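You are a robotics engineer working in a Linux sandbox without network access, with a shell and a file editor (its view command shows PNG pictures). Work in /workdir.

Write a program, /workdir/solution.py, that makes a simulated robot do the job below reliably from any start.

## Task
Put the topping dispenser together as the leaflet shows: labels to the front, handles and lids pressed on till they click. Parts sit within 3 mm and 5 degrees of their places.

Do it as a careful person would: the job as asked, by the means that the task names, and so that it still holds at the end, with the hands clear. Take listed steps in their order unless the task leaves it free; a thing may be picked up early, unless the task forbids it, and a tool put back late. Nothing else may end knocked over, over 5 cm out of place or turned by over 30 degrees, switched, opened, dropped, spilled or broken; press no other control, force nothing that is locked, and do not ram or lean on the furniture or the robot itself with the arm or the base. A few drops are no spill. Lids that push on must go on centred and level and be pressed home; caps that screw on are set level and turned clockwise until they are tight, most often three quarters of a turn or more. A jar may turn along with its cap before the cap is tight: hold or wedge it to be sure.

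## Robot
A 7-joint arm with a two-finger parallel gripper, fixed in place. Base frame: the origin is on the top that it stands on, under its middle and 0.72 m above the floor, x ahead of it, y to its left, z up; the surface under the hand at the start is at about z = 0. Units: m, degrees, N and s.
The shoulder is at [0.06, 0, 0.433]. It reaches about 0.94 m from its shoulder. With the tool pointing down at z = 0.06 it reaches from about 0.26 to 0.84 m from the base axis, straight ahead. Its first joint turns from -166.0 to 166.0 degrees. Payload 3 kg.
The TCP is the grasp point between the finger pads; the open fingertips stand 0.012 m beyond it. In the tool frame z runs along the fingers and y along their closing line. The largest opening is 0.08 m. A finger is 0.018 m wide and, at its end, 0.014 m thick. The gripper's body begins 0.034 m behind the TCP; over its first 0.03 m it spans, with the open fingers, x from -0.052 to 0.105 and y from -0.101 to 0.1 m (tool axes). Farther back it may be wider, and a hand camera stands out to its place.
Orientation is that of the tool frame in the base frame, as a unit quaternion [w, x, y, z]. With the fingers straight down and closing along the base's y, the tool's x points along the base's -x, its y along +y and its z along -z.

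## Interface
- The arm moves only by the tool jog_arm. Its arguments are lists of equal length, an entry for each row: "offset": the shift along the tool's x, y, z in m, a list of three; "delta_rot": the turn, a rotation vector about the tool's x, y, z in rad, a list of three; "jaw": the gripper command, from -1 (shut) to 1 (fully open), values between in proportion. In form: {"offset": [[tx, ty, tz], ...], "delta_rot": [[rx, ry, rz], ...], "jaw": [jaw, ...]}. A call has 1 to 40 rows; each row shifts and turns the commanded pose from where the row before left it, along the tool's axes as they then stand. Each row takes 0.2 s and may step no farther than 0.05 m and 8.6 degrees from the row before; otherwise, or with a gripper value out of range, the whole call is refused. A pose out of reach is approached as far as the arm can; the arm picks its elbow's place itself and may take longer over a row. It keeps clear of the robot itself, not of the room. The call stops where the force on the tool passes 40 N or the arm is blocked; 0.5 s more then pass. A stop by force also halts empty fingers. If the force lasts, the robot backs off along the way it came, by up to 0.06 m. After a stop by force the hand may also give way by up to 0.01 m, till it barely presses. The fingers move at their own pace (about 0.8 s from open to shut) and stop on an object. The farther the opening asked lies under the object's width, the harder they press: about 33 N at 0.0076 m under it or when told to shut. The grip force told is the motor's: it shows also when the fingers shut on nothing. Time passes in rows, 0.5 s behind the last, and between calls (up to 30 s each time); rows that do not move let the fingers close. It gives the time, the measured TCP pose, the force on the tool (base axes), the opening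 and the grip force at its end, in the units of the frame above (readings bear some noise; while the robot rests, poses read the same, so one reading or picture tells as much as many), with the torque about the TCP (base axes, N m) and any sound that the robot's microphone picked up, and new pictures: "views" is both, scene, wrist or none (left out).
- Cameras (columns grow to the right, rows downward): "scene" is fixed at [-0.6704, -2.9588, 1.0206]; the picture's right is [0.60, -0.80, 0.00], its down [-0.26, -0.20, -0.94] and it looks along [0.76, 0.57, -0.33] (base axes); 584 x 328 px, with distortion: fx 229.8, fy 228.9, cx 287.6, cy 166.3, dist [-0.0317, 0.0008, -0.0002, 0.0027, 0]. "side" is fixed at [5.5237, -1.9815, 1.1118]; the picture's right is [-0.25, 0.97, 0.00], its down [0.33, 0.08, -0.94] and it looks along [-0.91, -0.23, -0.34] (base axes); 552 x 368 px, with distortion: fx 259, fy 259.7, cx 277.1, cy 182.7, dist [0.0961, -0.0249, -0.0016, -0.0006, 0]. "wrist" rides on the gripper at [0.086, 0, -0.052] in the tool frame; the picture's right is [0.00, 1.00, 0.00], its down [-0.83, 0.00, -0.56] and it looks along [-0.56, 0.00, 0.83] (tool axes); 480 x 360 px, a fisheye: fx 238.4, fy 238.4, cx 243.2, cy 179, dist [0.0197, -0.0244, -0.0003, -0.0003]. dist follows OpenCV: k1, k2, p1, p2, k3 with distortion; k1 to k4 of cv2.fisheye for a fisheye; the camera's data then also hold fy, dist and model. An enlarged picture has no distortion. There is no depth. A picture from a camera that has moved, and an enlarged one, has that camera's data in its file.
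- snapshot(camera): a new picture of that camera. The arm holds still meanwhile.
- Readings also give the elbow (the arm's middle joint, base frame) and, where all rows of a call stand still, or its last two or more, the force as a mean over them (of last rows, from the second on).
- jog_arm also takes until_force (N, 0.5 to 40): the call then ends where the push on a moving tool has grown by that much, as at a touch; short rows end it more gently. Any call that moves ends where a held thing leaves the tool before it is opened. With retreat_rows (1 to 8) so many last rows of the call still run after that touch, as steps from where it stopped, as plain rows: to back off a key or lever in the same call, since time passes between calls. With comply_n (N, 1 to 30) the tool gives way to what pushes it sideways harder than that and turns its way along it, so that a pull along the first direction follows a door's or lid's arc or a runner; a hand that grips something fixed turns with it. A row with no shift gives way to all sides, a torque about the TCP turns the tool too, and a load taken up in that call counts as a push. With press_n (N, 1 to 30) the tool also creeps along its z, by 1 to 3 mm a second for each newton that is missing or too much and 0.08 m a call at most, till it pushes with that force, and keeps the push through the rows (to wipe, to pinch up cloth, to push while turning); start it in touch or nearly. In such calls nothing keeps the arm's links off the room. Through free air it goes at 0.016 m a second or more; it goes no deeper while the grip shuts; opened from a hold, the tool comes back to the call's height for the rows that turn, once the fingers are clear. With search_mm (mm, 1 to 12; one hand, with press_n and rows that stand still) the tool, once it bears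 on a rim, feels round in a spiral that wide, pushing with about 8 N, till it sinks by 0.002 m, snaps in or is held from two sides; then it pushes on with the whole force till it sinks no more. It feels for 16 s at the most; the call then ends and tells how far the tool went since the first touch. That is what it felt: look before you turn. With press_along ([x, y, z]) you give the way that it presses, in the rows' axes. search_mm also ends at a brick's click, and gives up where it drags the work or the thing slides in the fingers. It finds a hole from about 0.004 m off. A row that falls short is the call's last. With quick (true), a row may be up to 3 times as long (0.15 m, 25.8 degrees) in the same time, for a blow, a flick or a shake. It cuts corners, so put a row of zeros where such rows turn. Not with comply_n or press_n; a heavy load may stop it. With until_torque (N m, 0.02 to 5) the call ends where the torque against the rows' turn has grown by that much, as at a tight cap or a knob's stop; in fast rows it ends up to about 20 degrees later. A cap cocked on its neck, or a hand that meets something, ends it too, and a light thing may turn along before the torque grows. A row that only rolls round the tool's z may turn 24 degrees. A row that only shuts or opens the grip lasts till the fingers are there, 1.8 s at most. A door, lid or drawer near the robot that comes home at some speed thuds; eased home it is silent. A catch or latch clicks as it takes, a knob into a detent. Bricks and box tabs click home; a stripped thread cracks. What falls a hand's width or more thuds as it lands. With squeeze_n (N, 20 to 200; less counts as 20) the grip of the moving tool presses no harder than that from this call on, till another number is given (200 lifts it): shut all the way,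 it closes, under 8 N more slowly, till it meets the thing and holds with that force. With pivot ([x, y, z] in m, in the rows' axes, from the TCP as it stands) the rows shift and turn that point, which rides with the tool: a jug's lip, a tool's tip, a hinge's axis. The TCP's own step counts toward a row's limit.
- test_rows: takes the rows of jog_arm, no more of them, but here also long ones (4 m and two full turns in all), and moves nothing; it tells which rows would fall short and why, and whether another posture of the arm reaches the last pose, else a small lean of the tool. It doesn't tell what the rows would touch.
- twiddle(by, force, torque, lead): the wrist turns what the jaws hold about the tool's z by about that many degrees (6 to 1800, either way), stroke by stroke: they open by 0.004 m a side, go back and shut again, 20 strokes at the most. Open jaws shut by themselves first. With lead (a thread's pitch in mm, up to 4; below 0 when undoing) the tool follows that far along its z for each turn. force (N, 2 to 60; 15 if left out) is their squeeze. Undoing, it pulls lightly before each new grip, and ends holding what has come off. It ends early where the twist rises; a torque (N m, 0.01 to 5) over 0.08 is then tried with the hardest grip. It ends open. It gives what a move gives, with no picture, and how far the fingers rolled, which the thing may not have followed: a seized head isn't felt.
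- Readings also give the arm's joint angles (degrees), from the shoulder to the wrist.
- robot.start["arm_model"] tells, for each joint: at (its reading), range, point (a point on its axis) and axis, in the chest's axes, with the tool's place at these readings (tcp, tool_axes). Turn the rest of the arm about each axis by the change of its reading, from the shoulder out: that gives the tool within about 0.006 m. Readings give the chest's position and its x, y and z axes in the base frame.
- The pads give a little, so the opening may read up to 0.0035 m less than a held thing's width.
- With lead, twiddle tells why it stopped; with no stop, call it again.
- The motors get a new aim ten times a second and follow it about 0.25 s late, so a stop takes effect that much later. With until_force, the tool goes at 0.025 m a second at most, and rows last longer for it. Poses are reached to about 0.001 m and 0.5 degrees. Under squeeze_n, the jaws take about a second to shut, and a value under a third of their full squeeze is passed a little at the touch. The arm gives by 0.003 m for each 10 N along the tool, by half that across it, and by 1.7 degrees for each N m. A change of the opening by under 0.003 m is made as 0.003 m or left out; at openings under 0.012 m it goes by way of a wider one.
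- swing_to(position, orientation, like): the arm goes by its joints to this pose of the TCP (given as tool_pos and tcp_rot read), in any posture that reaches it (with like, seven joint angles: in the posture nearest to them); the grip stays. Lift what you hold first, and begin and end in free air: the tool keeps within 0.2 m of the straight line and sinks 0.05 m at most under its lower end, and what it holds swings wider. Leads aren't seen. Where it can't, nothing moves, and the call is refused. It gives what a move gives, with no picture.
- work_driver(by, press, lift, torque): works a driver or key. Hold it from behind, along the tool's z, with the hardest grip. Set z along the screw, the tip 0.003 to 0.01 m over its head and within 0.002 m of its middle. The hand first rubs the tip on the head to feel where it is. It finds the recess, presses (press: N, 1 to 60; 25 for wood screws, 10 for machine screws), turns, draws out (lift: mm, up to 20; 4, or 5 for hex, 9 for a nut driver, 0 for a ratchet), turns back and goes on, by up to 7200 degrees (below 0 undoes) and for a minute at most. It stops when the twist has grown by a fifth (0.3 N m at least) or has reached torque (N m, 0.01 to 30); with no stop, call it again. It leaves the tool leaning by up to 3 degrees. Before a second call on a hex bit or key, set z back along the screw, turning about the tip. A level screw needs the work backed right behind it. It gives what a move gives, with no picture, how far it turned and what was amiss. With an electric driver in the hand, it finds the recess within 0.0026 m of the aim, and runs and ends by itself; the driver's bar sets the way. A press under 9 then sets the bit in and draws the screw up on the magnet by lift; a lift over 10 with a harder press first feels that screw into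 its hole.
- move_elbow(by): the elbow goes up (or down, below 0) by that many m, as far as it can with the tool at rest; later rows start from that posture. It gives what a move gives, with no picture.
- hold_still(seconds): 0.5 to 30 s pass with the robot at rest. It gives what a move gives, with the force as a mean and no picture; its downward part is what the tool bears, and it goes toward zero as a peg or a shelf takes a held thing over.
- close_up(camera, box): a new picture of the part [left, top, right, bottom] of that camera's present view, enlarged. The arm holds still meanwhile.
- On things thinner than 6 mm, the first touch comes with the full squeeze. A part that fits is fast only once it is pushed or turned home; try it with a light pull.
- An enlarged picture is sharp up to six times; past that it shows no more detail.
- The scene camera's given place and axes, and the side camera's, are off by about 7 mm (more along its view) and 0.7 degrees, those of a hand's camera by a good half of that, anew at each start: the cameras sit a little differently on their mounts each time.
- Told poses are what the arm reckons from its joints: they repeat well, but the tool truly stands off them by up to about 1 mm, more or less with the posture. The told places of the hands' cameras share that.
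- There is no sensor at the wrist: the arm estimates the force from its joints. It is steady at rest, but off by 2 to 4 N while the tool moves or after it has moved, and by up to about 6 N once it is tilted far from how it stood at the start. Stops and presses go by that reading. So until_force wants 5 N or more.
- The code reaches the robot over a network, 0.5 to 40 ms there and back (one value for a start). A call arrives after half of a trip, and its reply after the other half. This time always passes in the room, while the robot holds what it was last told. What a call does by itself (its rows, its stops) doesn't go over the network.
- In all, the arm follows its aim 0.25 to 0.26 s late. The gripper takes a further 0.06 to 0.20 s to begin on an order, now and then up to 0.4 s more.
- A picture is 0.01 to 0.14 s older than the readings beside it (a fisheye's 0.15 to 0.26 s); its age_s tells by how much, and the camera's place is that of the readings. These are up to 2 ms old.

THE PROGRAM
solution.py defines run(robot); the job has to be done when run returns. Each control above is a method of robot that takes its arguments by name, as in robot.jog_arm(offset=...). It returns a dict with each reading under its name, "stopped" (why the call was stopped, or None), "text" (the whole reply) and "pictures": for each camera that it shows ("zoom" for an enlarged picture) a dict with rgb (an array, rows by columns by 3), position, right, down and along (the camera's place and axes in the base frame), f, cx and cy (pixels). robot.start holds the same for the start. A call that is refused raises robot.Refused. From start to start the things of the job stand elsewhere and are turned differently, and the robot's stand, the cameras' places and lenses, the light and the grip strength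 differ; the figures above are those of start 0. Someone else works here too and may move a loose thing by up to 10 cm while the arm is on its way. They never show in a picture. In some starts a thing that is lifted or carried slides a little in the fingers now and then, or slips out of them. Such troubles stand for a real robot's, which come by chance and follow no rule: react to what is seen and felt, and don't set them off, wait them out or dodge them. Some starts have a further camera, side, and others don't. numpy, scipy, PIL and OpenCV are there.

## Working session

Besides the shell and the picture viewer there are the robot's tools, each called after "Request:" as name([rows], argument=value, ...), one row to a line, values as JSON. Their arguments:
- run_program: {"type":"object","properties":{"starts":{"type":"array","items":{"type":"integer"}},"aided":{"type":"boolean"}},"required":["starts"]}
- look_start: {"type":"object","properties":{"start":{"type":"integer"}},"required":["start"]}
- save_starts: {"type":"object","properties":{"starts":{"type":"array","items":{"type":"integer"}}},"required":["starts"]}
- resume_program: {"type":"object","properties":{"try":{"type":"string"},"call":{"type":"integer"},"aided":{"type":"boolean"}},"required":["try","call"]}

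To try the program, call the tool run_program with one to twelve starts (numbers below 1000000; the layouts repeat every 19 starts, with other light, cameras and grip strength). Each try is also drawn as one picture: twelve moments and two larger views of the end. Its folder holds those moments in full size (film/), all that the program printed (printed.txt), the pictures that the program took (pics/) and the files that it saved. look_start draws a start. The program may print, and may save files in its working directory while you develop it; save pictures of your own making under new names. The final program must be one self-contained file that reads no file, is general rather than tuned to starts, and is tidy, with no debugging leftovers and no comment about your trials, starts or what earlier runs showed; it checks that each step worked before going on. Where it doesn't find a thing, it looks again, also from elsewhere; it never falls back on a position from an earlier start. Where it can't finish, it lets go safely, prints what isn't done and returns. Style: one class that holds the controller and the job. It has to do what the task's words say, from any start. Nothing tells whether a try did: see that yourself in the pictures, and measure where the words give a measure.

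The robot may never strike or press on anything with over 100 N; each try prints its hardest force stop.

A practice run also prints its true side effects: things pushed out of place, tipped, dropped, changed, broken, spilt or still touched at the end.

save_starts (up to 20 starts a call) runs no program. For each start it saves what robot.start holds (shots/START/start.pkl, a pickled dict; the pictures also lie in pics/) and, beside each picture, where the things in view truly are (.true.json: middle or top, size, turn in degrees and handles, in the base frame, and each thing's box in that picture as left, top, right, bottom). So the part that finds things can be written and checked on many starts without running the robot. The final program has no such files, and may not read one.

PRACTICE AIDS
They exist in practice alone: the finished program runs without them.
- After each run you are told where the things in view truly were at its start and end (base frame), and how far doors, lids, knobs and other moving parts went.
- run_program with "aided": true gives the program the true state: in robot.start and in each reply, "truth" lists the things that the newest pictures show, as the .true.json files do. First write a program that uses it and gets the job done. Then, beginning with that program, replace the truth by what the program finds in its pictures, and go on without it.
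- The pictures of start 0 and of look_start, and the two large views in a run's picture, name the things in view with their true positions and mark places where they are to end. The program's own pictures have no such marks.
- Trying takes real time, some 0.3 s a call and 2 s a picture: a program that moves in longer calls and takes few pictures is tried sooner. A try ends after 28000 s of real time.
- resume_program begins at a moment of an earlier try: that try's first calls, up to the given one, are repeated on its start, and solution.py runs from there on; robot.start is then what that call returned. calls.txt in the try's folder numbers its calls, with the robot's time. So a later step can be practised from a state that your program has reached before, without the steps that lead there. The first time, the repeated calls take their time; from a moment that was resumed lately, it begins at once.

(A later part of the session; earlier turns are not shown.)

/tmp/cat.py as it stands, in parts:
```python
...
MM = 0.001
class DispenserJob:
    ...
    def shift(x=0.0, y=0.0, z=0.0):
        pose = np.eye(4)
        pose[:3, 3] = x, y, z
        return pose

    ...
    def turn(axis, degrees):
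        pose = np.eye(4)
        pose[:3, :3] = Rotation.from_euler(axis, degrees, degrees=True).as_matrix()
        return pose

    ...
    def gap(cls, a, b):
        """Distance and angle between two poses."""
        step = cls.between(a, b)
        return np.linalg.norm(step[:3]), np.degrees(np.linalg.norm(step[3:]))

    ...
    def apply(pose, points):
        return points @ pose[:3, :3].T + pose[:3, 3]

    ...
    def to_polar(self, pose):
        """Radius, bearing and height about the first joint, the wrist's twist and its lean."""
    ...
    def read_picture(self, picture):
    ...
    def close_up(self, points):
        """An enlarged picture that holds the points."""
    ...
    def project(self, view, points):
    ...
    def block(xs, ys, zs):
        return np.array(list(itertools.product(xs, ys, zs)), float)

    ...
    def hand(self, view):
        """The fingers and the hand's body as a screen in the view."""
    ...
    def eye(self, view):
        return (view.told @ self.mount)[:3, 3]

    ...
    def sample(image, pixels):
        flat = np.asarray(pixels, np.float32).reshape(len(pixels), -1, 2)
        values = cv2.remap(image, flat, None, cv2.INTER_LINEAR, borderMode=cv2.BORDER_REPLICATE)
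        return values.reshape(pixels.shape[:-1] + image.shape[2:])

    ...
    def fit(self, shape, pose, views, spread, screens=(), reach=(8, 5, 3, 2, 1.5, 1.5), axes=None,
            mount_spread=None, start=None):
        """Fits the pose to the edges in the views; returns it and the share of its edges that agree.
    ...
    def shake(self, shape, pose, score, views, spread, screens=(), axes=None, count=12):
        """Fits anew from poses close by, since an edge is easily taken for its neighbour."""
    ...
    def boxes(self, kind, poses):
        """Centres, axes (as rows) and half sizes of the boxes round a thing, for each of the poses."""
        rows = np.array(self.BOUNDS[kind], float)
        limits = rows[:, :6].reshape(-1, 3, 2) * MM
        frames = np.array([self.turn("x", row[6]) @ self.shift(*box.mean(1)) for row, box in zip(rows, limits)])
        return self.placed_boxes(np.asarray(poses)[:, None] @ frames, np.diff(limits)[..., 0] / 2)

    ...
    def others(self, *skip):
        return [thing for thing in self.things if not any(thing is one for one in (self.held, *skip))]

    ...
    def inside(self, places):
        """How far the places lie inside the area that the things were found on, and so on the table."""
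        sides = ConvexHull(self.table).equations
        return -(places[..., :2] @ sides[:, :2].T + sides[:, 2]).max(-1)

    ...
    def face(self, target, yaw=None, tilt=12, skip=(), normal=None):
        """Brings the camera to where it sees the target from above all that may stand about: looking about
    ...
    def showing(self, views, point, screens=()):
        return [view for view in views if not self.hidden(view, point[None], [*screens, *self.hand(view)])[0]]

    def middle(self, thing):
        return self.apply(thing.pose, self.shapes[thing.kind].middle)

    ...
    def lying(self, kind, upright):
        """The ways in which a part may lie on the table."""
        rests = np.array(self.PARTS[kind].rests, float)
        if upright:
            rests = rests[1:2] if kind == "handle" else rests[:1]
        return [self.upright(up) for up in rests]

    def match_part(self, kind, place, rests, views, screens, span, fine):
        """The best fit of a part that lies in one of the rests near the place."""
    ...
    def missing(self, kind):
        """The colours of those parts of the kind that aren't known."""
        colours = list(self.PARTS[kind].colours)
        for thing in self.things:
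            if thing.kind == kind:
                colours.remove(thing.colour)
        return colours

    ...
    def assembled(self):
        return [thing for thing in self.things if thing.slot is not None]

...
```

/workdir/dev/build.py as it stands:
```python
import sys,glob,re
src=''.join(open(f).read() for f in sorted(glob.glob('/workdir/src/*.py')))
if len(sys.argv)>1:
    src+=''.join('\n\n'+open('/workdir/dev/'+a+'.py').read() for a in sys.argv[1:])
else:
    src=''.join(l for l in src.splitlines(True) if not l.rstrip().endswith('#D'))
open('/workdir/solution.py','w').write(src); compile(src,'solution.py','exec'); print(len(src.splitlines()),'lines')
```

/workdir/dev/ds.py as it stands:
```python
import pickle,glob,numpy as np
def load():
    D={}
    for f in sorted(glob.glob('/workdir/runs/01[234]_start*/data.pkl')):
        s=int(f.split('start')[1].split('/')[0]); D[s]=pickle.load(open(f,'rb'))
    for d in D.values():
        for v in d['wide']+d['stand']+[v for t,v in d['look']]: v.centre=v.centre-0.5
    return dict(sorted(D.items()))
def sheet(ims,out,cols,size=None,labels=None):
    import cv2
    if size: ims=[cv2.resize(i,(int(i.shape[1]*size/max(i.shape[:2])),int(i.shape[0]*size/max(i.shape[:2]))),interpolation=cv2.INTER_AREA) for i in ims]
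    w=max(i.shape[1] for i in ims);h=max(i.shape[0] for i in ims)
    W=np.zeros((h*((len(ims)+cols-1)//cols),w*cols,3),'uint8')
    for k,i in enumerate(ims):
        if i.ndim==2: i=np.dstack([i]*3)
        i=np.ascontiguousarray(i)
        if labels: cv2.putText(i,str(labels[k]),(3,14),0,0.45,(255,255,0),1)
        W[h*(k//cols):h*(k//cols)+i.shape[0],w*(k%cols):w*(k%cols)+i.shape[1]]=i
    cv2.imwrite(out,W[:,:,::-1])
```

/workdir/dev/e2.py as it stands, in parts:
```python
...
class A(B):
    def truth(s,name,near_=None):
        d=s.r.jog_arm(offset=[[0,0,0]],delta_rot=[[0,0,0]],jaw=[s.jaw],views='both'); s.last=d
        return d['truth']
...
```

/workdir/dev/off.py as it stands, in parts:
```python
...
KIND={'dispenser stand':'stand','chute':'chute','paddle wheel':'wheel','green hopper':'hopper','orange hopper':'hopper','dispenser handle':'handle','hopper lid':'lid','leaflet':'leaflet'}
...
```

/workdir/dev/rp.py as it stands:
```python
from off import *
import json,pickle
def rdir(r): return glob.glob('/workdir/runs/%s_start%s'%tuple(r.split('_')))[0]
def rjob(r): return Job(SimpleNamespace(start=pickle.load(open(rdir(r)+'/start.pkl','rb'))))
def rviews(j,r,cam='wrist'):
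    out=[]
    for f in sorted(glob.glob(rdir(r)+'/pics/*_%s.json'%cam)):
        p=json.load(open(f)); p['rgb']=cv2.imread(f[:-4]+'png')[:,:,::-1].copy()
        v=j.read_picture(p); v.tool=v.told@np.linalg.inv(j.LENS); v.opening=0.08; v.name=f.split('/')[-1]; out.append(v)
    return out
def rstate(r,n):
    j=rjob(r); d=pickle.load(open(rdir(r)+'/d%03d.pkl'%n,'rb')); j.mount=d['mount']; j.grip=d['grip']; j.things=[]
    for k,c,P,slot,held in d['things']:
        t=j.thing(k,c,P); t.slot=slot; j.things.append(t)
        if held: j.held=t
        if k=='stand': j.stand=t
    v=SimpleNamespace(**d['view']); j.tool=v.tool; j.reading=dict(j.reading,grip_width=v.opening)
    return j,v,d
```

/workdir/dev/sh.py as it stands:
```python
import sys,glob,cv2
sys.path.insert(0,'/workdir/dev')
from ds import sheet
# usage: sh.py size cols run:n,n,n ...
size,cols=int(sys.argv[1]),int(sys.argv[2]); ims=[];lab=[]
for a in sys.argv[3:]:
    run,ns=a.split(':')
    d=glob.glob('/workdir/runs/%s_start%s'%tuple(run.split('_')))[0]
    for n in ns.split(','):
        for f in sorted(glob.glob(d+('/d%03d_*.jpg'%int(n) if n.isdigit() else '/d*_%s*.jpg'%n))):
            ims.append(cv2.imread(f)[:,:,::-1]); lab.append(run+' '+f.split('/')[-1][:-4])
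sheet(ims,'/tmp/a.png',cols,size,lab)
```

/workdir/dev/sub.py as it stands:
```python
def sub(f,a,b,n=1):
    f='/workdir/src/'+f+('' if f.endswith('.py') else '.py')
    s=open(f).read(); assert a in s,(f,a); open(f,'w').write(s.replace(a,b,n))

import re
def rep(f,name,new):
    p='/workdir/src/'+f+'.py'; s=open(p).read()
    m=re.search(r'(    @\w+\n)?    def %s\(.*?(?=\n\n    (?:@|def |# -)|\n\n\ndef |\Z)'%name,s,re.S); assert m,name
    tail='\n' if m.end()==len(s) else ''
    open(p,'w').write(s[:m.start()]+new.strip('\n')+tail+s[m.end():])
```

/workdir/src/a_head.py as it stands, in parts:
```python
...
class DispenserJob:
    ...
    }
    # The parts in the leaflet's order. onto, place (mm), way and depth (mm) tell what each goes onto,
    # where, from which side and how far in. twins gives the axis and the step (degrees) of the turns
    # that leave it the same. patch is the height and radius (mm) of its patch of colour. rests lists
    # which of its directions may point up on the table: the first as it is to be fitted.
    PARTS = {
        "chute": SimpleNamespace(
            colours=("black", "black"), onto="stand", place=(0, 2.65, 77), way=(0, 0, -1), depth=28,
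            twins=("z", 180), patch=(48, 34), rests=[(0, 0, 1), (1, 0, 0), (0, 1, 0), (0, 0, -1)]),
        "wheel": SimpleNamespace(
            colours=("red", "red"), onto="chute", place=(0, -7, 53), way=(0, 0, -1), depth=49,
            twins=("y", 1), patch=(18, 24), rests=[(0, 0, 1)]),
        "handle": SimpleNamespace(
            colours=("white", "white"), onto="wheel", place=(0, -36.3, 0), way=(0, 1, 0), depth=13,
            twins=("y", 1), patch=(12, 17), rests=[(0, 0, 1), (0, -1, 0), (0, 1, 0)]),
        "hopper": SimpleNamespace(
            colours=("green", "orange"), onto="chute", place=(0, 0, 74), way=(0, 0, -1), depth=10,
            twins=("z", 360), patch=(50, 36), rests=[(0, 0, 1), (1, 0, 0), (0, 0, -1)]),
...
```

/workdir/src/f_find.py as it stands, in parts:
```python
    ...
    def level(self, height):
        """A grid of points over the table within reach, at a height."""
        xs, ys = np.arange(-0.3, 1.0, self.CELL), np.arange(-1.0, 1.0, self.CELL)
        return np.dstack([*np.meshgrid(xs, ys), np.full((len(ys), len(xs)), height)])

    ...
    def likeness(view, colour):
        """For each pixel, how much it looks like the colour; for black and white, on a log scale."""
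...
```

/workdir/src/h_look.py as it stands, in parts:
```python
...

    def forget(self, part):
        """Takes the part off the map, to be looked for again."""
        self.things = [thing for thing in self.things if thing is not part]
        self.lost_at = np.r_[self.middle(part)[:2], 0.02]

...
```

```bash
cd /workdir; F='SABOTAGE|ERROR|DROPPED|HANGING|found|PLAN|seated|push|missing|passed its'; for s in 30 33 36; do echo == $s; grep -v " pic " runs/030_start$s/log.txt | awk '/SABOTAGE/{p=1} p' | grep -E "$F" | grep -v "arm was stopped" | awk -v s=$s 's!=30 || $2>760' | grep -vE "push|seated|PLAN.*fit" | cut -c6-130 | head -26; done; ls runs/030_start31/w*.pkl | wc -l; grep "pic wide" runs/030_start31/log.txt | awk '$2>330 && $2<400'
```

```text
== 30
 762 found chute black 0.765 [0.53 0.336 0.041] T[1.40 0.3 -1.20] y-0.4 t0
 795 SABOTAGE chute [60.00 -33.00 127.00]
 799 DROPPED chute [0.358 0.399 0.126] T[-6.40 115.20 48.80] y-0.1 t0
 819 found wheel red 0.901 [0.426 0.561 0.018] T[1.80 -0.1 -0.3] y0.4 t90
 839 not found chute black 0.718 [-0.053 -0.375 0.028] T[-418.10 -658.70 -91.00] y-27.9 t0
 844 not found chute black 0.712 [-0.024 -0.363 0.042] T[-388.50 -647.20 -77.10] y79.7 t0
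 849 not found chute black 0.601 [0.29 -0.127 0.028] T[-74.60 -411.00 -91.00] y69.1 t0
 868 not found chute black 0.394 [0.487 0.503 0.042] T[10.10 9.70 10.70] y0.1 t71
 876 not found chute black 0.292 [0.078 0.192 0.028] T[-287.30 -91.50 -91.00] y-21.0 t0
 885 not found lid black 0.808 [0.524 -0.03 0.013] T[1.20 -0.1 -0.1] y-0.3 t0
 891 not found lid black 0.756 [-0.009 -0.368 0.015] T[-532.40 -338.20 2.30] y-19.9 t0
 894 not found lid black 0.729 [-0.059 -0.439 0.015] T[-581.70 -409.40 2.30] y-22.6 t0
 910 found lid black 0.67 [0.479 0.56 0.012] T[1.30 0.2 -0.8] y-0.2 t0
 925 found handle white 0.797 [0.513 0.462 0.01] T[2.40 -0.9 0.3] y64.0 t0
 925 missing ((chute (black)))
 925 REFUSED it found no way there; nothing moved
 977 not found chute black 0.633 [-0.272 -0.335 0.028] T[-636.80 -618.60 -91.00] y-14.6 t0
 997 not found chute black 0.524 [0.488 0.484 0.028] T[11.30 -8.70 -2.80] y0.1 t71
1010 not found chute black 0.407 [-0.242 -0.593 0.028] T[-606.80 -877.10 -91.00] y-21.1 t0
1016 not found chute black 0.401 [-0.075 -0.613 0.028] T[-440.20 -897.00 -91.00] y68.9 t0
1016 missing ((chute (black)))
1053 not found chute black 0.53 [0.483 0.5 0.042] T[6.00 6.60 10.90] y0.1 t71
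1057 REFUSED it found no way there; nothing moved
1068 REFUSED it found no way there; nothing moved
1081 REFUSED it found no way there; nothing moved
1094 REFUSED it found no way there; nothing moved
== 33
 178 SABOTAGE chute [175.00 4.00 77.00]
 181 DROPPED chute [0.275 0.427 0.076] T[-0.5 0.4 75.90] y0.3 t0
 215 found chute black 0.74 [0.277 0.428 0.041] T[0.5 0.6 -0.8] y0.2 t0
 260 PLAN wheel 0 wheel move 0 119.91 [0.494 33.66 0.018 86.34 0 0]
 285 SABOTAGE wheel [-12.00 -243.00 103.00]
 289 DROPPED wheel [0.482 0.197 0.103] T[3.00 -266.30 84.70] y7.7 t90
 307 missing ((wheel (red)))
 330 missing ((wheel (red)))
 343 REFUSED it found no way there; nothing moved
 350 missing ((wheel (red)))
 366 PLAN wheel 0 hopper move 0 30.41 [0.466 39.44 0.08 110.56 0 0]
 398 SABOTAGE hopper [200.00 -117.00 40.00]
 401 DROPPED hopper [0.4 0.428 0.04] T[-0.9 -28.40 39.40] y175.8 t0
 426 found hopper green 0.706 [0.402 0.457 0.047] T[0.8 -0.4 -0.7] y-179.8 t0
 426 missing ((wheel (red)))
 445 missing ((wheel (red)))
 458 REFUSED it found no way there; nothing moved
 464 missing ((wheel (red)))
 508 SABOTAGE wheel [150.00 -190.00 63.00]
 512 DROPPED wheel [0.461 0.365 0.063] T[-15.50 -74.70 44.60] y13.9 t90
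 532 found wheel red 0.822 [0.479 0.44 0.018] T[1.50 0.2 -0.5] y-0.4 t90
 532 missing ((wheel (red)))
 553 missing ((wheel (red)))
 567 REFUSED it found no way there; nothing moved
 573 missing ((wheel (red)))
 628 SABOTAGE wheel [-44.00 -24.00 206.00]
== 36
 334 SABOTAGE wheel [94.00 -44.00 201.00]
 338 DROPPED wheel [0.366 0.351 0.201] T[55.30 138.20 70.80] y38.8 t90
 356 found wheel red 0.837 [0.452 0.415 0.018] T[-1.30 0.2 -0.2] y-179.8 t90
 356 PLAN wheel 1 wheel move 0 86.88 [0.662 45.48 0.018 -45.48 0 0]
 455 PLAN handle 0 handle move 47 107.79 [0.424 15.52 0.021 74.48 0 -25.00]
 513 SABOTAGE handle [-99.00 -128.00 79.00]
 517 DROPPED handle [0.427 0.15 0.079] T[-43.50 33.10 42.60] y36.6 t90
 554 not found handle white 0.824 [-0.33 -0.569 0.016] T[-799.60 -686.10 -19.90] y-1.2 t90
 558 not found handle white 0.809 [-0.041 -0.497 0.016] T[-511.40 -613.70 -19.90] y-1.5 t90
 563 not found handle white 0.808 [-0.283 -0.498 0.016] T[-753.30 -615.10 -19.90] y11.3 t90
 567 not found handle white 0.729 [-0.007 -0.43 0.016] T[-476.90 -547.20 -19.90] y-0.9 t90
 572 not found handle white 0.727 [-0.271 -0.439 0.016] T[-740.90 -556.30 -19.90] y10.0 t90
 572 missing ((handle (white)))
 616 found handle white 0.869 [0.454 0.113 0.01] T[-16.20 -3.70 -26.10] y3.0 t90
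 616 PLAN handle 0 handle move -25 109.79 [0.432 16.12 0.02 -16.12 0 47.00]
 729 PLAN handle 1 handle move 47 117.72 [0.587 47.64 0.021 72.36 -0 -25.00]
 757 SABOTAGE handle [155.00 -165.00 48.00]
 760 DROPPED handle [0.493 0.397 0.048] T[0.7 -6.30 38.30] y52.9 t0
 793 not found handle white 0.874 [0.053 -0.527 0.016] T[-290.50 -736.50 -113.90] y-83.0 t90
 796 not found handle white 0.857 [0.062 -0.423 0.016] T[-281.70 -632.30 -113.90] y85.2 t90
 799 not found handle white 0.79 [-0.045 -0.353 0.016] T[-389.50 -561.80 -113.90] y-64.4 t90
 802 not found handle white 0.763 [-0.042 -0.305 0.016] T[-386.30 -513.70 -113.90] y-69.8 t90
 810 found handle white 0.742 [0.491 0.403 0.01] T[-0.9 0.1 -0.1] y45.0 t0
 810 PLAN handle 1 handle move -25 108.14 [0.594 47.79 0.021 -47.79 0 47.00]
 831 ERROR handle 1 it isn't where it lay
 868 not found handle white 0.887 [0.053 -0.527 0.016] T[-291.10 -735.80 -113.90] y-85.6 t90
27
```

```bash
cd /workdir; cat > dev/wv.py <<'E'
import sys,glob,cv2,pickle
sys.path.insert(0,'/workdir/dev')
from ds import sheet
# wv.py size cols run:n,n : wide pictures
size,cols=int(sys.argv[1]),int(sys.argv[2]); ims=[];lab=[]
for a in sys.argv[3:]:
    run,ns=a.split(':'); d=glob.glob('/workdir/runs/%s_start%s'%tuple(run.split('_')))[0]
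    for n in ns.split(','):
        if n[0]=='d': ims.append(cv2.imread(glob.glob(d+'/d%03d_*.jpg'%int(n[1:]))[0])[:,:,::-1])
        else: ims.append(cv2.imdecode(pickle.load(open(d+'/w%03d.pkl'%int(n),'rb'))['jpg'],1)[::-1,::-1].copy())
        lab.append(run+' '+n)
sheet(ims,'/tmp/a.png',cols,size,lab)
E
grep -c "pic wide" runs/030_start31/log.txt; grep -A8 "DROPPED" runs/030_start31/log.txt | cut -c1-60 | tail -9;  grep -A50 " 799 DROPPED" runs/030_start30/log.txt | grep -E "pic|not found chute" | cut -c6-60 | head -14;  grep -A12 "SABOTAGE wheel" runs/030_start33/log.txt | grep -E "pic|SAB" | cut -c6-60
```

```text
27
 454  335 DROPPED chute [0.485 -0.076 0.128] T[-8.10 -9.60 3
 459    0    pic wide 10
 462    0    pic wide 11
 467    0    pic wide 12
 468  351 still hopper 3 0.695
 468  351 still wheel 3 0.853
 468  351 still handle 2 0.822
 468  351 still handle 3 0.806
 495  368 study chute 0.148 0
   0    pic wide 27
   0    pic wide 28
   0    pic wide 29
 819    pic 54
 839    pic 55
 839 not found chute black 0.718 [-0.053 -0.375 0.028] 
 844    pic 56
 844 not found chute black 0.712 [-0.024 -0.363 0.042] 
 849    pic 57
 849 not found chute black 0.601 [0.29 -0.127 0.028] T[
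 859    pic 58
 868    pic 59
 868 not found chute black 0.394 [0.487 0.503 0.042] T[
 876    pic 60
 285 SABOTAGE wheel [-12.00 -243.00 103.00]
   0    pic wide 10
   0    pic wide 11
   0    pic wide 12
   0    pic wide 13
   0    pic wide 14
   0    pic wide 15
   0    pic wide 16
 508 SABOTAGE wheel [150.00 -190.00 63.00]
   0    pic wide 46
   0    pic wide 47
   0    pic wide 48
 532    pic 31
 628 SABOTAGE wheel [-44.00 -24.00 206.00]
   0    pic wide 64
   0    pic wide 65
   0    pic wide 66
 654    pic 34
   0    pic wide 67
   0    pic wide 68
```

```bash
cd /workdir; python3 dev/wv.py 480 4 030_31:10,11,12 030_30:d59 030_33:10,11,12,14 030_33:64,65,66,d34
```

```text
(no output)
```

View /tmp/a.png

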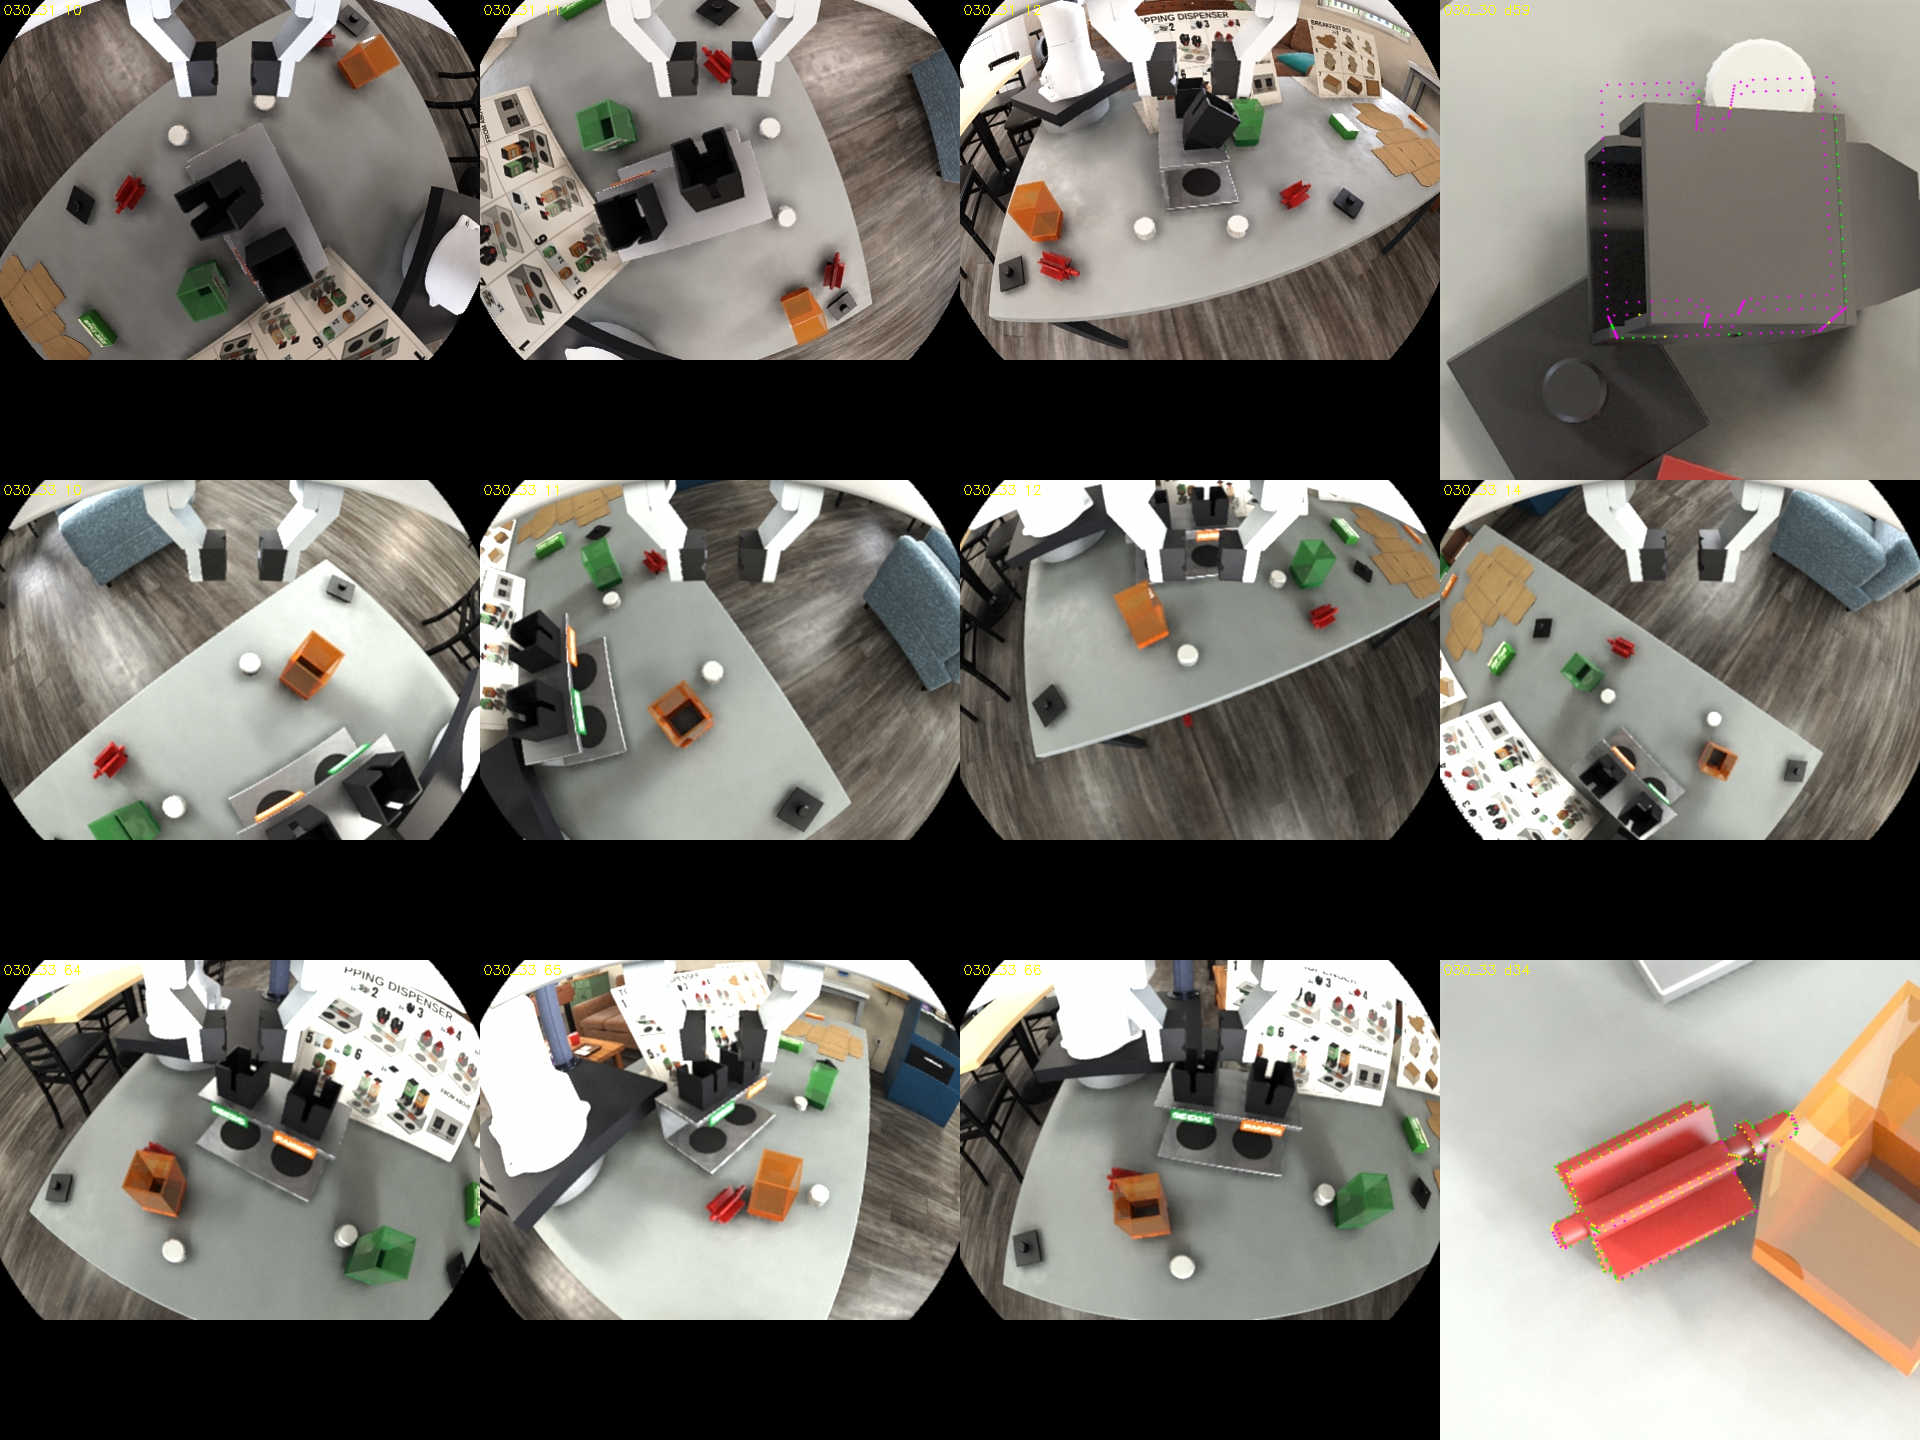

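```bash
cd /workdir; export OMP_NUM_THREADS=1; cat >> src/f_find.py <<'E'


    def outlines(self, view, shape, poses):
        """For each pose, the corners of a polygon round the shape in the picture."""
        pixels = self.project(view, shape.corners @ poses[:, :3, :3].swapaxes(1, 2) + poses[:, None, :3, 3])
        angles = np.arange(16) * np.pi / 8
        return np.take_along_axis(pixels, (pixels @ [np.cos(angles), np.sin(angles)]).argmax(1)[..., None], 1)

    def unexplained(self, view, colour):
        """The likeness to the colour, blanked out where the view shows a known thing of that colour."""
        image = cv2.GaussianBlur(self.likeness(view, colour), (0, 0), 1)
        for thing in self.others():
            if thing.colour == colour and self.showing([view], self.middle(thing)):
                outline = self.outlines(view, self.shapes[thing.kind], thing.pose[None])
                cv2.fillConvexPoly(image, np.rint(outline[0]).astype(np.int32), np.nan)
        return image

    def contrast(self, view, image, shape, poses):
        """For each pose, how much higher the image is just inside the shape's outline than just outside."""
        corners = self.outlines(view, shape, poses)
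        sides, centres = np.roll(corners, -1, 1) - corners, corners.mean(1, keepdims=True)
        spokes = np.hstack([corners + share * sides - centres for share in (0.25, 0.75)])
        lengths = np.tile(np.linalg.norm(sides, axis=2), 2) + 1e-9
        steps = sum(np.nan_to_num(self.sample(image, centres + (1 - share) * spokes)
                                  - self.sample(image, centres + (1 + share) * spokes)).clip(-0.6, 0.6)
                    for share in (0.05, 0.15, 0.4))
        hidden = self.hidden(view, poses[:, :3, :3] @ shape.middle + poses[:, :3, 3], self.hand(view))
        return ~hidden * np.average(steps, 1, lengths) / 1.8

    def rummage(self, kind, colour, places, views):
        """Poses of a part that may lie any way up near any of the places, bred to suit its patch
        of colour in the views. They come with their scores, the best first."""
        shape, images = self.shapes[kind], [self.unexplained(view, colour) for view in views]
        turns = Rotation.from_quat(self.random.normal(size=(len(places), 4)))
        for size in np.geomspace(1, 0.1, 12):
            poses = np.tile(np.eye(4), (len(places), 1, 1))
            poses[:, :3, :3], poses[:, :3, 3] = turns.as_matrix(), places - turns.apply(shape.middle)
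            scores = np.mean([self.contrast(view, image, shape, poses) for view, image in zip(views, images)], 0)
            order = np.argsort(-scores)[:2000]
            marks = np.c_[places, 0.05 * poses[:, :3, "xyz".index(self.PARTS[kind].twins[0])]][order]
            betters = np.tril(cdist(marks, marks) < 0.025, -1).sum(1)
            parents = np.repeat(order[betters < 4][:160], 16)
            noise = size * self.random.normal(size=(len(parents), 6)) * (np.arange(len(parents)) % 16 > 0)[:, None]
            places, turns = places[parents] + 7 * MM * noise[:, :3], Rotation.from_rotvec(0.35 * noise[:, 3:]) * turns[parents]
        return [(poses[index], scores[index]) for index in order[betters == 0]]
E
python3 - <<'E'
import sys,re; sys.path.insert(0,'dev')
from sub import *
s=open('src/f_find.py').read().replace("/ 0.5))\n\n\n    def outlines","/ 0.5))\n\n    def outlines"); open('src/f_find.py','w').write(s)
E
grep -n "/ 0.5))" -A3 src/f_find.py | tail -5; python3 dev/build.py dbg
cat >> dev/rp.py <<'E'
def rwide(j,r,n):
    d=pickle.load(open(rdir(r)+'/w%03d.pkl'%n,'rb')); p=dict(d['pic'],rgb=cv2.imdecode(d['jpg'],1))
    v=j.read_picture(p); v.tool=v.told@np.linalg.inv(j.LENS); v.opening=d['reading'].get('grip_width',0.014); v.truth=d['truth']; return v
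def tdist(j,kind,pose,truth):
    c=j.apply(pose,j.shapes[kind].middle); ts=[t for t in truth if KIND.get(t['name'])==kind]
    if not ts: return 'T-'
    t=min(ts,key=lambda t:np.linalg.norm(t['centre']-c)); ax=pose[:3,1 if kind in('wheel','handle') else 2]
    return 'T%s t%s/%.0f'%(((c-t['centre'])*1000).round(),t['tilt'],np.degrees(np.arccos(ax[2])))
E
cat > dev/t51.py <<'E'
from rp import *
def places(j,lost):
    cells=j.level(0.025)[::3,::3].reshape(-1,3); cells=cells[np.linalg.norm(cells[:,:2]-lost,axis=1)<0.3]
    top=max([0.105]+[j.middle(t)[2] for t in j.assembled()])+0.1
    vol=j.apply(j.stand.pose,j.block(np.arange(-0.11,0.111,0.012),np.arange(-0.06,0.061,0.012),np.arange(0.11,top,0.012)))
    return np.vstack([cells,vol])
for r,n,ws,kind,lost in (('030_31',27,(10,11,12),'chute',(0.485,-0.076)),('030_30',55,(27,28,29),'chute',(0.358,0.399)),('030_33',34,(64,65,66),'wheel',(0.26,0.2))):
    j,v,d=rstate(r,n); views=[rwide(j,r,w) for w in ws]; tr=sum([v.truth for v in views],[])
    print([(t.kind,t.slot) for t in j.things if t.kind==kind]); P=places(j,lost); t0=time.time()
    out=j.rummage(kind,j.PARTS[kind].colours[0],P,views); print(len(P),len(out),'%.1fs'%(time.time()-t0))
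    seen=[]
    for pose,s in out:
        c=j.apply(pose,j.shapes[kind].middle)
        if all(np.linalg.norm(c-x)>0.04 for x in seen) or len(seen)<1: seen.append(c); print('  %.2f'%s,c.round(3),tdist(j,kind,pose,tr))
        if len(seen)>3: break
E
ls runs/030_start31 | grep jpg | sed -n '24,29p'; cd dev; python3 t51.py
```

```text
145:        return float(min(1, likeness[mask > 0].mean() / 0.5))
146-
147-    def outlines(self, view, shape, poses):
148-        """For each pose, the corners of a polygon round the shape in the picture."""
1946 lines
d024_take_chute.jpg
d025_study_chute.jpg
d026_study_chute.jpg
d027_study_chute.jpg
d028_study_chute.jpg
d029_study_chute.jpg
[('chute', 1)]
4046 34 0.9s
  0.88 [ 0.49 -0.07  0.13] T[ 2. -3. -2.] t33/33
  0.58 [ 0.49 -0.06  0.  ] T[   1.    6. -130.] t33/90
  0.52 [ 0.49 -0.06  0.09] T[  0.   6. -46.] t33/82
[('chute', 0)]
3842 37 0.9s
  0.67 [0.47 0.49 0.04] T[-3. -7. 12.] t71/29
  0.61 [0.37 0.41 0.2 ] T[  2. 122.  86.] t0/16
  0.56 [0.48 0.52 0.02] T[ 6. 31. -7.] t71/95
[]
4050 28 1.5s
  0.52 [0.34 0.09 0.01] T[ -4. -11.  -6.] t90/26
  0.38 [0.35 0.07 0.05] T[  8. -27.  35.] t90/143
```

```bash
cd /workdir; export OMP_NUM_THREADS=1; python3 - <<'E'
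import sys,re; sys.path.insert(0,'dev')
from sub import *
sub('h_look','''    def forget(self, part):''','''    def find_tumbled(self, kind, colour, views):
        """Looks in the wide pictures for a part that has come to lie any way up, on the table or on the dispenser."""
        cells = self.level(0.025)[::3, ::3].reshape(-1, 3)
        top = 0.1 + max(self.middle(thing)[2] for thing in (self.stand, *self.assembled()))
        space = self.block(np.arange(-0.11, 0.111, 0.012), np.arange(-0.06, 0.061, 0.012), np.arange(0.12, top + 0.05, 0.012))
        places, tried = np.vstack([cells[self.inside(cells) > -0.12], self.apply(self.stand.pose, space)]), []
        for pose, score in self.rummage(kind, colour, places, views):
            part = self.thing(kind, colour, pose)
            if score > 0.25 and len(tried) < 4 and all(np.linalg.norm(self.middle(part) - place) > 0.05 for place in tried):
                tried.append(self.middle(part))
                if self.study_tumbled(part):
                    self.things.append(part)
                self.log("found tumbled" if self.things[-1] is part else "not found tumbled", kind, score, self.middle(part), self.truth(part))  #D
                if colour not in self.missing(kind):
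                    return

    def match_tumbled(self, part, views):
        """The best fit of a part that lies any way up near its pose, and the share of its edges that agree."""
        shape, screens, spread = self.shapes[part.kind], self.screens(part), (6, 6, 6, 12, 12, 12)
        places = self.middle(part) + self.random.normal(0, 0.012, (3000, 3))
        spins = [self.turn(self.PARTS[part.kind].twins[0], angle)
                 for angle in {"chute": (0, 90), "wheel": (0, 20, 40)}.get(part.kind, (0,))]
        fits = [self.fit(shape, pose @ spin, views, spread, screens, (16, 11, 7, 4, 2.5, 1.5))
                for pose, _ in self.rummage(part.kind, part.colour, places, views)[:12] for spin in spins]
        fits = sorted(fits, key=lambda entry: -entry[1])[:3]
        return max((self.shake(shape, *entry, views, spread, screens, count=8) for entry in fits), key=lambda entry: entry[1])

    def study_tumbled(self, part):
        """Measures a part that may lie any way up, from close by and from three sides. False if it isn't there."""
        bearing = self.to_polar(self.shift(*self.middle(part)) @ self.DOWN)[1]
        views = [self.close_up(self.outline(part, 0.04)) for twist in (-70, 30, 130)
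                 if self.face(self.middle(part), bearing + twist, skip=self.assembled())]
        if len(views) < 2:
            return False
        part.pose, agree = self.match_tumbled(part, views)
        for view in views: self.show("tumbled", view, [(part.kind, part.pose)])  #D
        rested = self.rested(part.kind, part.pose)
        part.leaning = not np.less(self.gap(part.pose, rested), (2 * MM, 3)).all() if part.kind not in ("wheel", "handle") else True
        self.log("tumbled", agree, part.leaning, self.gap(part.pose, rested))  #D
        twins = [thing for thing in self.things if thing.kind == part.kind
                 and np.linalg.norm(self.middle(thing) - self.middle(part)) < 0.018]
        return agree > 0.42 and not twins

    def forget(self, part):''')
E
python3 dev/build.py dbg; cat > dev/t52.py <<'E'
from rp import *
from ds import sheet
import sys
cases=[('029_18',(65,66),'hopper','orange'),('029_18',(67,68),'hopper','orange'),('030_30',(58,59),'chute','black')]
if len(sys.argv)>1: cases=[(a.split(':')[0],tuple(map(int,a.split(':')[1].split(','))),None,None) for a in sys.argv[1:]]
for r,ns,kind,col in cases:
    j,v,d=rstate(r,ns[0]); views=[rstate(r,n)[1] for n in ns]; kind=d['items'][0][0]; col=col or j.missing(kind)[0]
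    part=j.thing(kind,col,d['items'][0][1]); t0=time.time()
    for i in range(2):
        pose,a=j.match_tumbled(part,views); print(r,kind,'%.2f'%a,tdist(j,kind,pose,d['truth']),pose[2,:3].round(2),'%.1fs'%(time.time()-t0))
E
cd dev; python3 t52.py
```

```text
1989 lines
029_18 hopper 0.81 T[ 1. -1. -0.] t80/80 [0.99 0.   0.17] 3.2s
029_18 hopper 0.81 T[ 1. -1. -0.] t80/80 [0.99 0.   0.17] 6.3s
029_18 hopper 0.61 T[ 1. -0. -1.] t80/100 [-0.99 -0.   -0.17] 3.0s
029_18 hopper 0.83 T[ 1. -1. -2.] t80/80 [-0.   -0.99  0.17] 6.2s
030_30 chute 0.17 T[-14.  56. -44.] t71/33 [-0.38 -0.38  0.84] 4.8s
030_30 chute 0.28 T[ -7.  61. -48.] t71/78 [-0.94  0.26  0.2 ] 9.0s
```

```bash
cd /workdir; export OMP_NUM_THREADS=1; python3 - <<'E'
import sys,re; sys.path.insert(0,'dev')
from sub import *
sub('f_find',"""            poses = np.tile(np.eye(4), (len(places), 1, 1))
""","""            poses = np.tile(np.eye(4), (len(places), 1, 1))
            places[:, 2] = np.maximum(places[:, 2], (turns.as_matrix()[:, 2] @ (shape.middle - shape.corners).T).max(1))
""")
sub('h_look',"""        fits = sorted(fits, key=lambda entry: -entry[1])[:3]
        return max(""","""        best = max(fits, key=lambda entry: entry[1])[0]
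        for centre in (shape.middle, self.boxes(part.kind, [np.eye(4)])[0][0, 0]):
            flipped = best @ self.shift(*centre) @ self.turn("x", 180) @ self.shift(*-centre)
            fits += [self.fit(shape, flipped @ spin, views, spread, screens, reach) for spin in spins]
        fits = sorted(fits, key=lambda entry: -entry[1])[:3]
        return max(""")
sub('h_look',"""views, spread, screens, (16, 11, 7, 4, 2.5, 1.5))""","""views, spread, screens, reach)""")
sub('h_look',"""        shape, screens, spread = self.shapes[part.kind], self.screens(part), (6, 6, 6, 12, 12, 12)
""","""        shape, screens = self.shapes[part.kind], self.screens(part)
        spread, reach = (6, 6, 6, 12, 12, 12), (16, 11, 7, 4, 2.5, 1.5)
""")
E
python3 dev/build.py dbg; cd dev; python3 t52.py; python3 sh.py 400 4 030_30:58,59,70,71,72,73
```

```text
1995 lines
029_18 hopper 0.81 T[ 1. -1. -0.] t80/80 [-0.    0.99  0.17] 3.1s
029_18 hopper 0.81 T[ 1. -1. -0.] t80/80 [ 0.   -0.99  0.17] 6.3s
029_18 hopper 0.83 T[ 1. -1. -2.] t80/80 [ 0.99 -0.    0.17] 3.1s
029_18 hopper 0.84 T[ 1. -1. -2.] t80/80 [ 0.99 -0.    0.17] 6.2s
030_30 chute 0.18 T[23. 57.  6.] t71/92 [ 0.07  1.   -0.03] 4.4s
030_30 chute 0.20 T[21.  4. 25.] t71/100 [ 0.97  0.19 -0.17] 8.9s
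```

View /tmp/a.png

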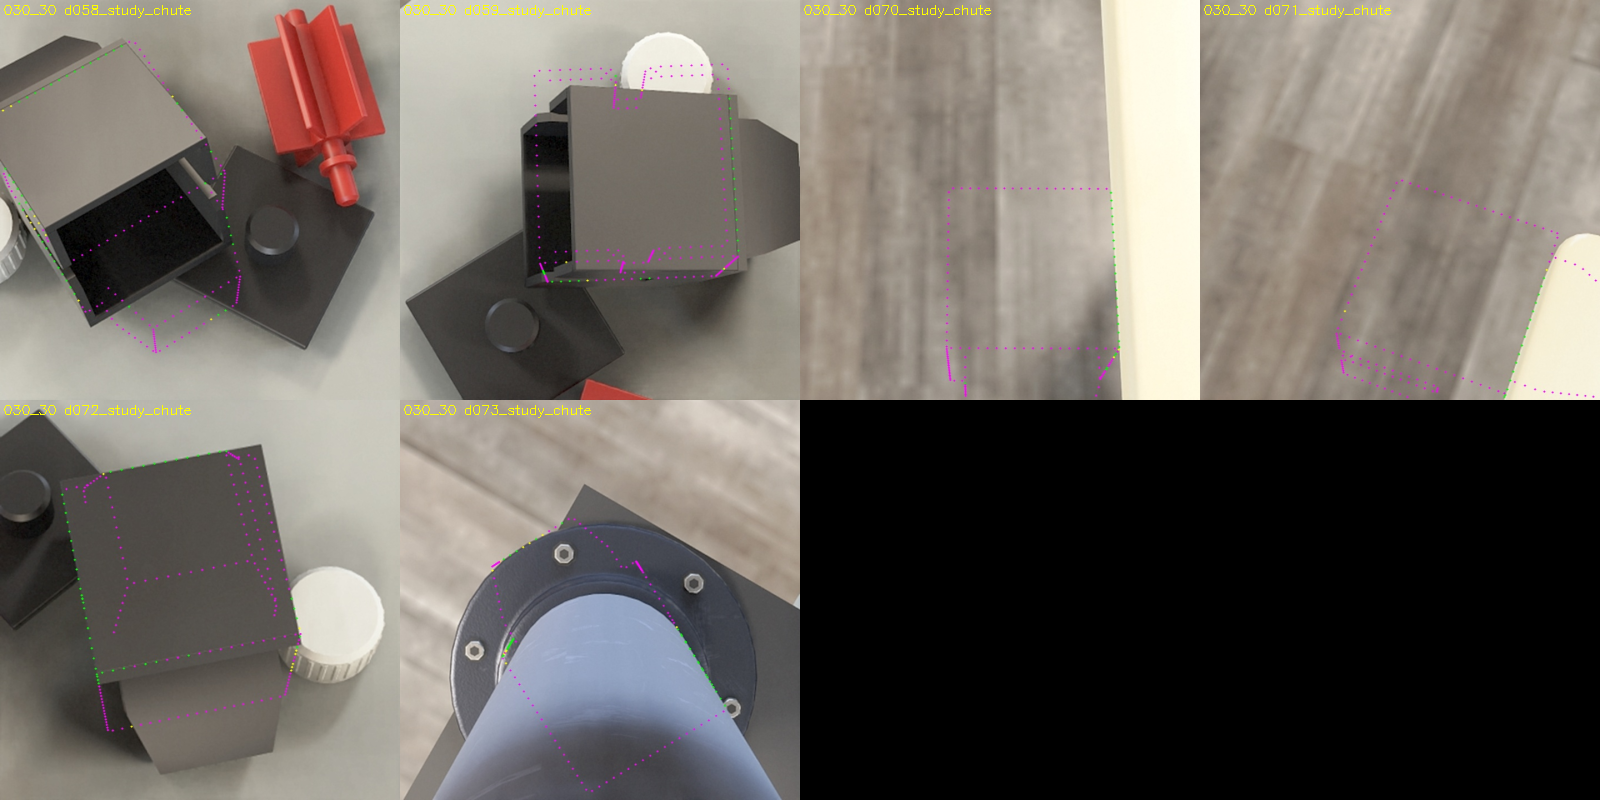

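```bash
cd /workdir; export OMP_NUM_THREADS=1; cd dev; python3 t52.py 030_30:72,58,59 030_30:72,59; cat > t53.py <<'E'
# chute 0 vs 90 degrees in the pictures before a pick and when seated
from rp import *
import os
out=[]
for f in sorted(glob.glob('/workdir/runs/0[23][09]_start*/d*_[ts]*_chute.jpg')):
    if 'study' in f or 'tumb' in f: continue
    r=f.split('/')[3].replace('start',''); n=int(f.split('/')[-1][1:4])
    if not os.path.exists(rdir(r)+'/start.pkl') or r[:3]=='020': continue
    j,v,d=rstate(r,n); pose=d['items'][0][1]
    part=min([t for t in j.things if t.kind=='chute'],key=lambda t:j.gap(t.pose,pose)[0])
    a=[j.fit(j.shapes['chute'],pose@j.turn('z',s),[v],(1,1,0.5,0,0,2),j.screens(part),(3,2,1.5))[1] for s in (0,90)]
    ts=[t for t in d['truth'] if t['name']=='chute']; t=min(ts,key=lambda t:np.linalg.norm(t['centre']-j.middle(part)))
    e=abs((np.degrees(np.arctan2(pose[1,0],pose[0,0]))-t['yaw']+90)%180-90)
    out.append(('s' if 'seated' in f else 'U' if pose[2,2]>0.9 else 'L')+('!' if e>45 and pose[2,2]>0.9 else '')+'%.2f'%(a[0]-a[1]))
print(' '.join(out))
E
python3 t53.py
```

```text
030_30 chute 0.19 T[18. -2. 18.] t71/93 [-0.84 -0.54 -0.04] 7.4s
030_30 chute 0.16 T[16. -7. 14.] t71/95 [ 0.78 -0.62 -0.09] 14.3s
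030_30 chute 0.19 T[-8.  9. 12.] t71/83 [-0.92 -0.36  0.12] 4.8s
030_30 chute 0.24 T[21. -7. 25.] t71/104 [-0.85 -0.47 -0.24] 10.1s
U0.22 U0.25 s0.18 U0.20 U0.26 s0.23 U0.19 U0.20 s0.18 U0.18 U0.20 s0.19 U0.28 U0.26 s0.23 U0.22 U0.26 s0.22 U0.26 U0.20 s0.26 U0.20 U0.23 s0.21 U0.21 U0.22 s0.17 U0.20 U0.23 s0.20 U0.27 U0.22 s0.25 U0.20 U0.26 L0.31 L0.31 U0.19 U0.25 s0.18 U0.20 U0.25 s0.18 U0.23 U0.29 s0.23 U0.27 U0.21 s0.26 U0.20 U0.24 s0.19 U0.18 U0.25 U0.24 U0.31 s0.24 L-0.10 L-0.00 L-0.12 L0.00 U0.21 U0.23 U0.20 U0.23 U0.26 U0.24 s0.24 L0.15 L0.24 L0.05 L-0.00 L0.05 L-0.00 L-0.02 L-0.01 L-0.06 L-0.00 L-0.06 L-0.00 L-0.06 L-0.00 L-0.08 L0.01 L-0.07 L0.03 L-0.22 L-0.20 U!-0.20 U!-0.24 s!-0.19 U0.23 U0.24 s0.20 U0.27 U0.20 L-0.02 L-0.27 L-0.25 L-0.02 L-0.00 L-0.04 L-0.00 L-0.04 L-0.04 U!-0.20 U!-0.21 L0.14 L0.29 L0.22 L0.25 U0.19 U0.24 U0.26 U0.19 U0.19 U0.25 s0.19 L0.05 L0.05 U0.21 U0.26 U0.21 U0.26 s0.16 U0.21 U0.24 U0.21 U0.23 s0.20 U0.19 U0.21 s0.18 U0.23 U0.20 s0.20
```

```bash
cd /workdir; export OMP_NUM_THREADS=1; python3 - <<'E'
import sys,re; sys.path.insert(0,'dev')
from sub import *
sub('a_head',"""            twins=("z", 180), patch=(48, 34), rests=[(0, 0, 1), (1, 0, 0), (0, 1, 0), (0, 0, -1)]),""","""            twins=("z", 180), patch=(48, 34),
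            rests=[(0, 0, 1), (1, 0, 0), (0, 1, 0), (0, 0, -1), (0.945, 0, 0.326), (0, 0.945, 0.326)]),""")
E
python3 dev/build.py dbg; cd dev; cat > t54.py <<'E'
from rp import *
from ds import sheet
r='030_30'; j,v,d=rstate(r,72); views=[rstate(r,n)[1] for n in (72,58,59)]; sh=j.shapes['chute']
pose,a=j.match_part('chute',(0.48,0.49),j.lying('chute',False),views,j.screens(),0.02,True); print(a,tdist(j,'chute',pose,d['truth']))
part=j.thing('chute','black',pose); ims=[j.unexplained(v,'black') for v in views]
out=j.rummage('chute','black',j.middle(part)+j.random.normal(0,0.012,(3000,3)),views)
print([j.contrast(v,im,sh,pose[None]).round(2) for v,im in zip(views,ims)])
for p,s in out[:8]: print('%.2f'%s,tdist(j,'chute',p,d['truth']),[j.contrast(v,im,sh,p[None]).round(2)[0] for v,im in zip(views,ims)])
o=[]
for v,im in zip(views,ims):
    x=cv2.cvtColor(np.nan_to_num(im*100).clip(0,255).astype('uint8'),cv2.COLOR_GRAY2RGB)
    for p,c in ((pose,(0,255,0)),(out[0][0],(255,0,0))): cv2.polylines(x,[j.outlines(v,sh,p[None])[0].round().astype('int32')],True,c,2)
    o.append(x)
sheet(o,'/tmp/a.png',3,400,['']*3)
E
python3 t54.py
```

```text
1996 lines
0.4586571733490546 T[ 1.  1. -0.] t71/71
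[array([0.51]), array([0.39]), array([0.38])]
0.56 T[ 7. 11. 11.] t71/61 [np.float64(0.59), np.float64(0.52), np.float64(0.58)]
0.55 T[1. 6. 8.] t71/86 [np.float64(0.62), np.float64(0.41), np.float64(0.62)]
0.53 T[-3.  0. 11.] t71/66 [np.float64(0.57), np.float64(0.45), np.float64(0.58)]
0.52 T[-2. 14. 13.] t71/87 [np.float64(0.52), np.float64(0.45), np.float64(0.59)]
0.51 T[-5.  9.  5.] t71/76 [np.float64(0.61), np.float64(0.39), np.float64(0.53)]
0.51 T[ 2.  4. 15.] t71/123 [np.float64(0.53), np.float64(0.39), np.float64(0.6)]
0.49 T[-7.  5. 23.] t71/127 [np.float64(0.61), np.float64(0.3), np.float64(0.56)]
0.47 T[ 0. 16. 16.] t71/93 [np.float64(0.52), np.float64(0.37), np.float64(0.52)]
```

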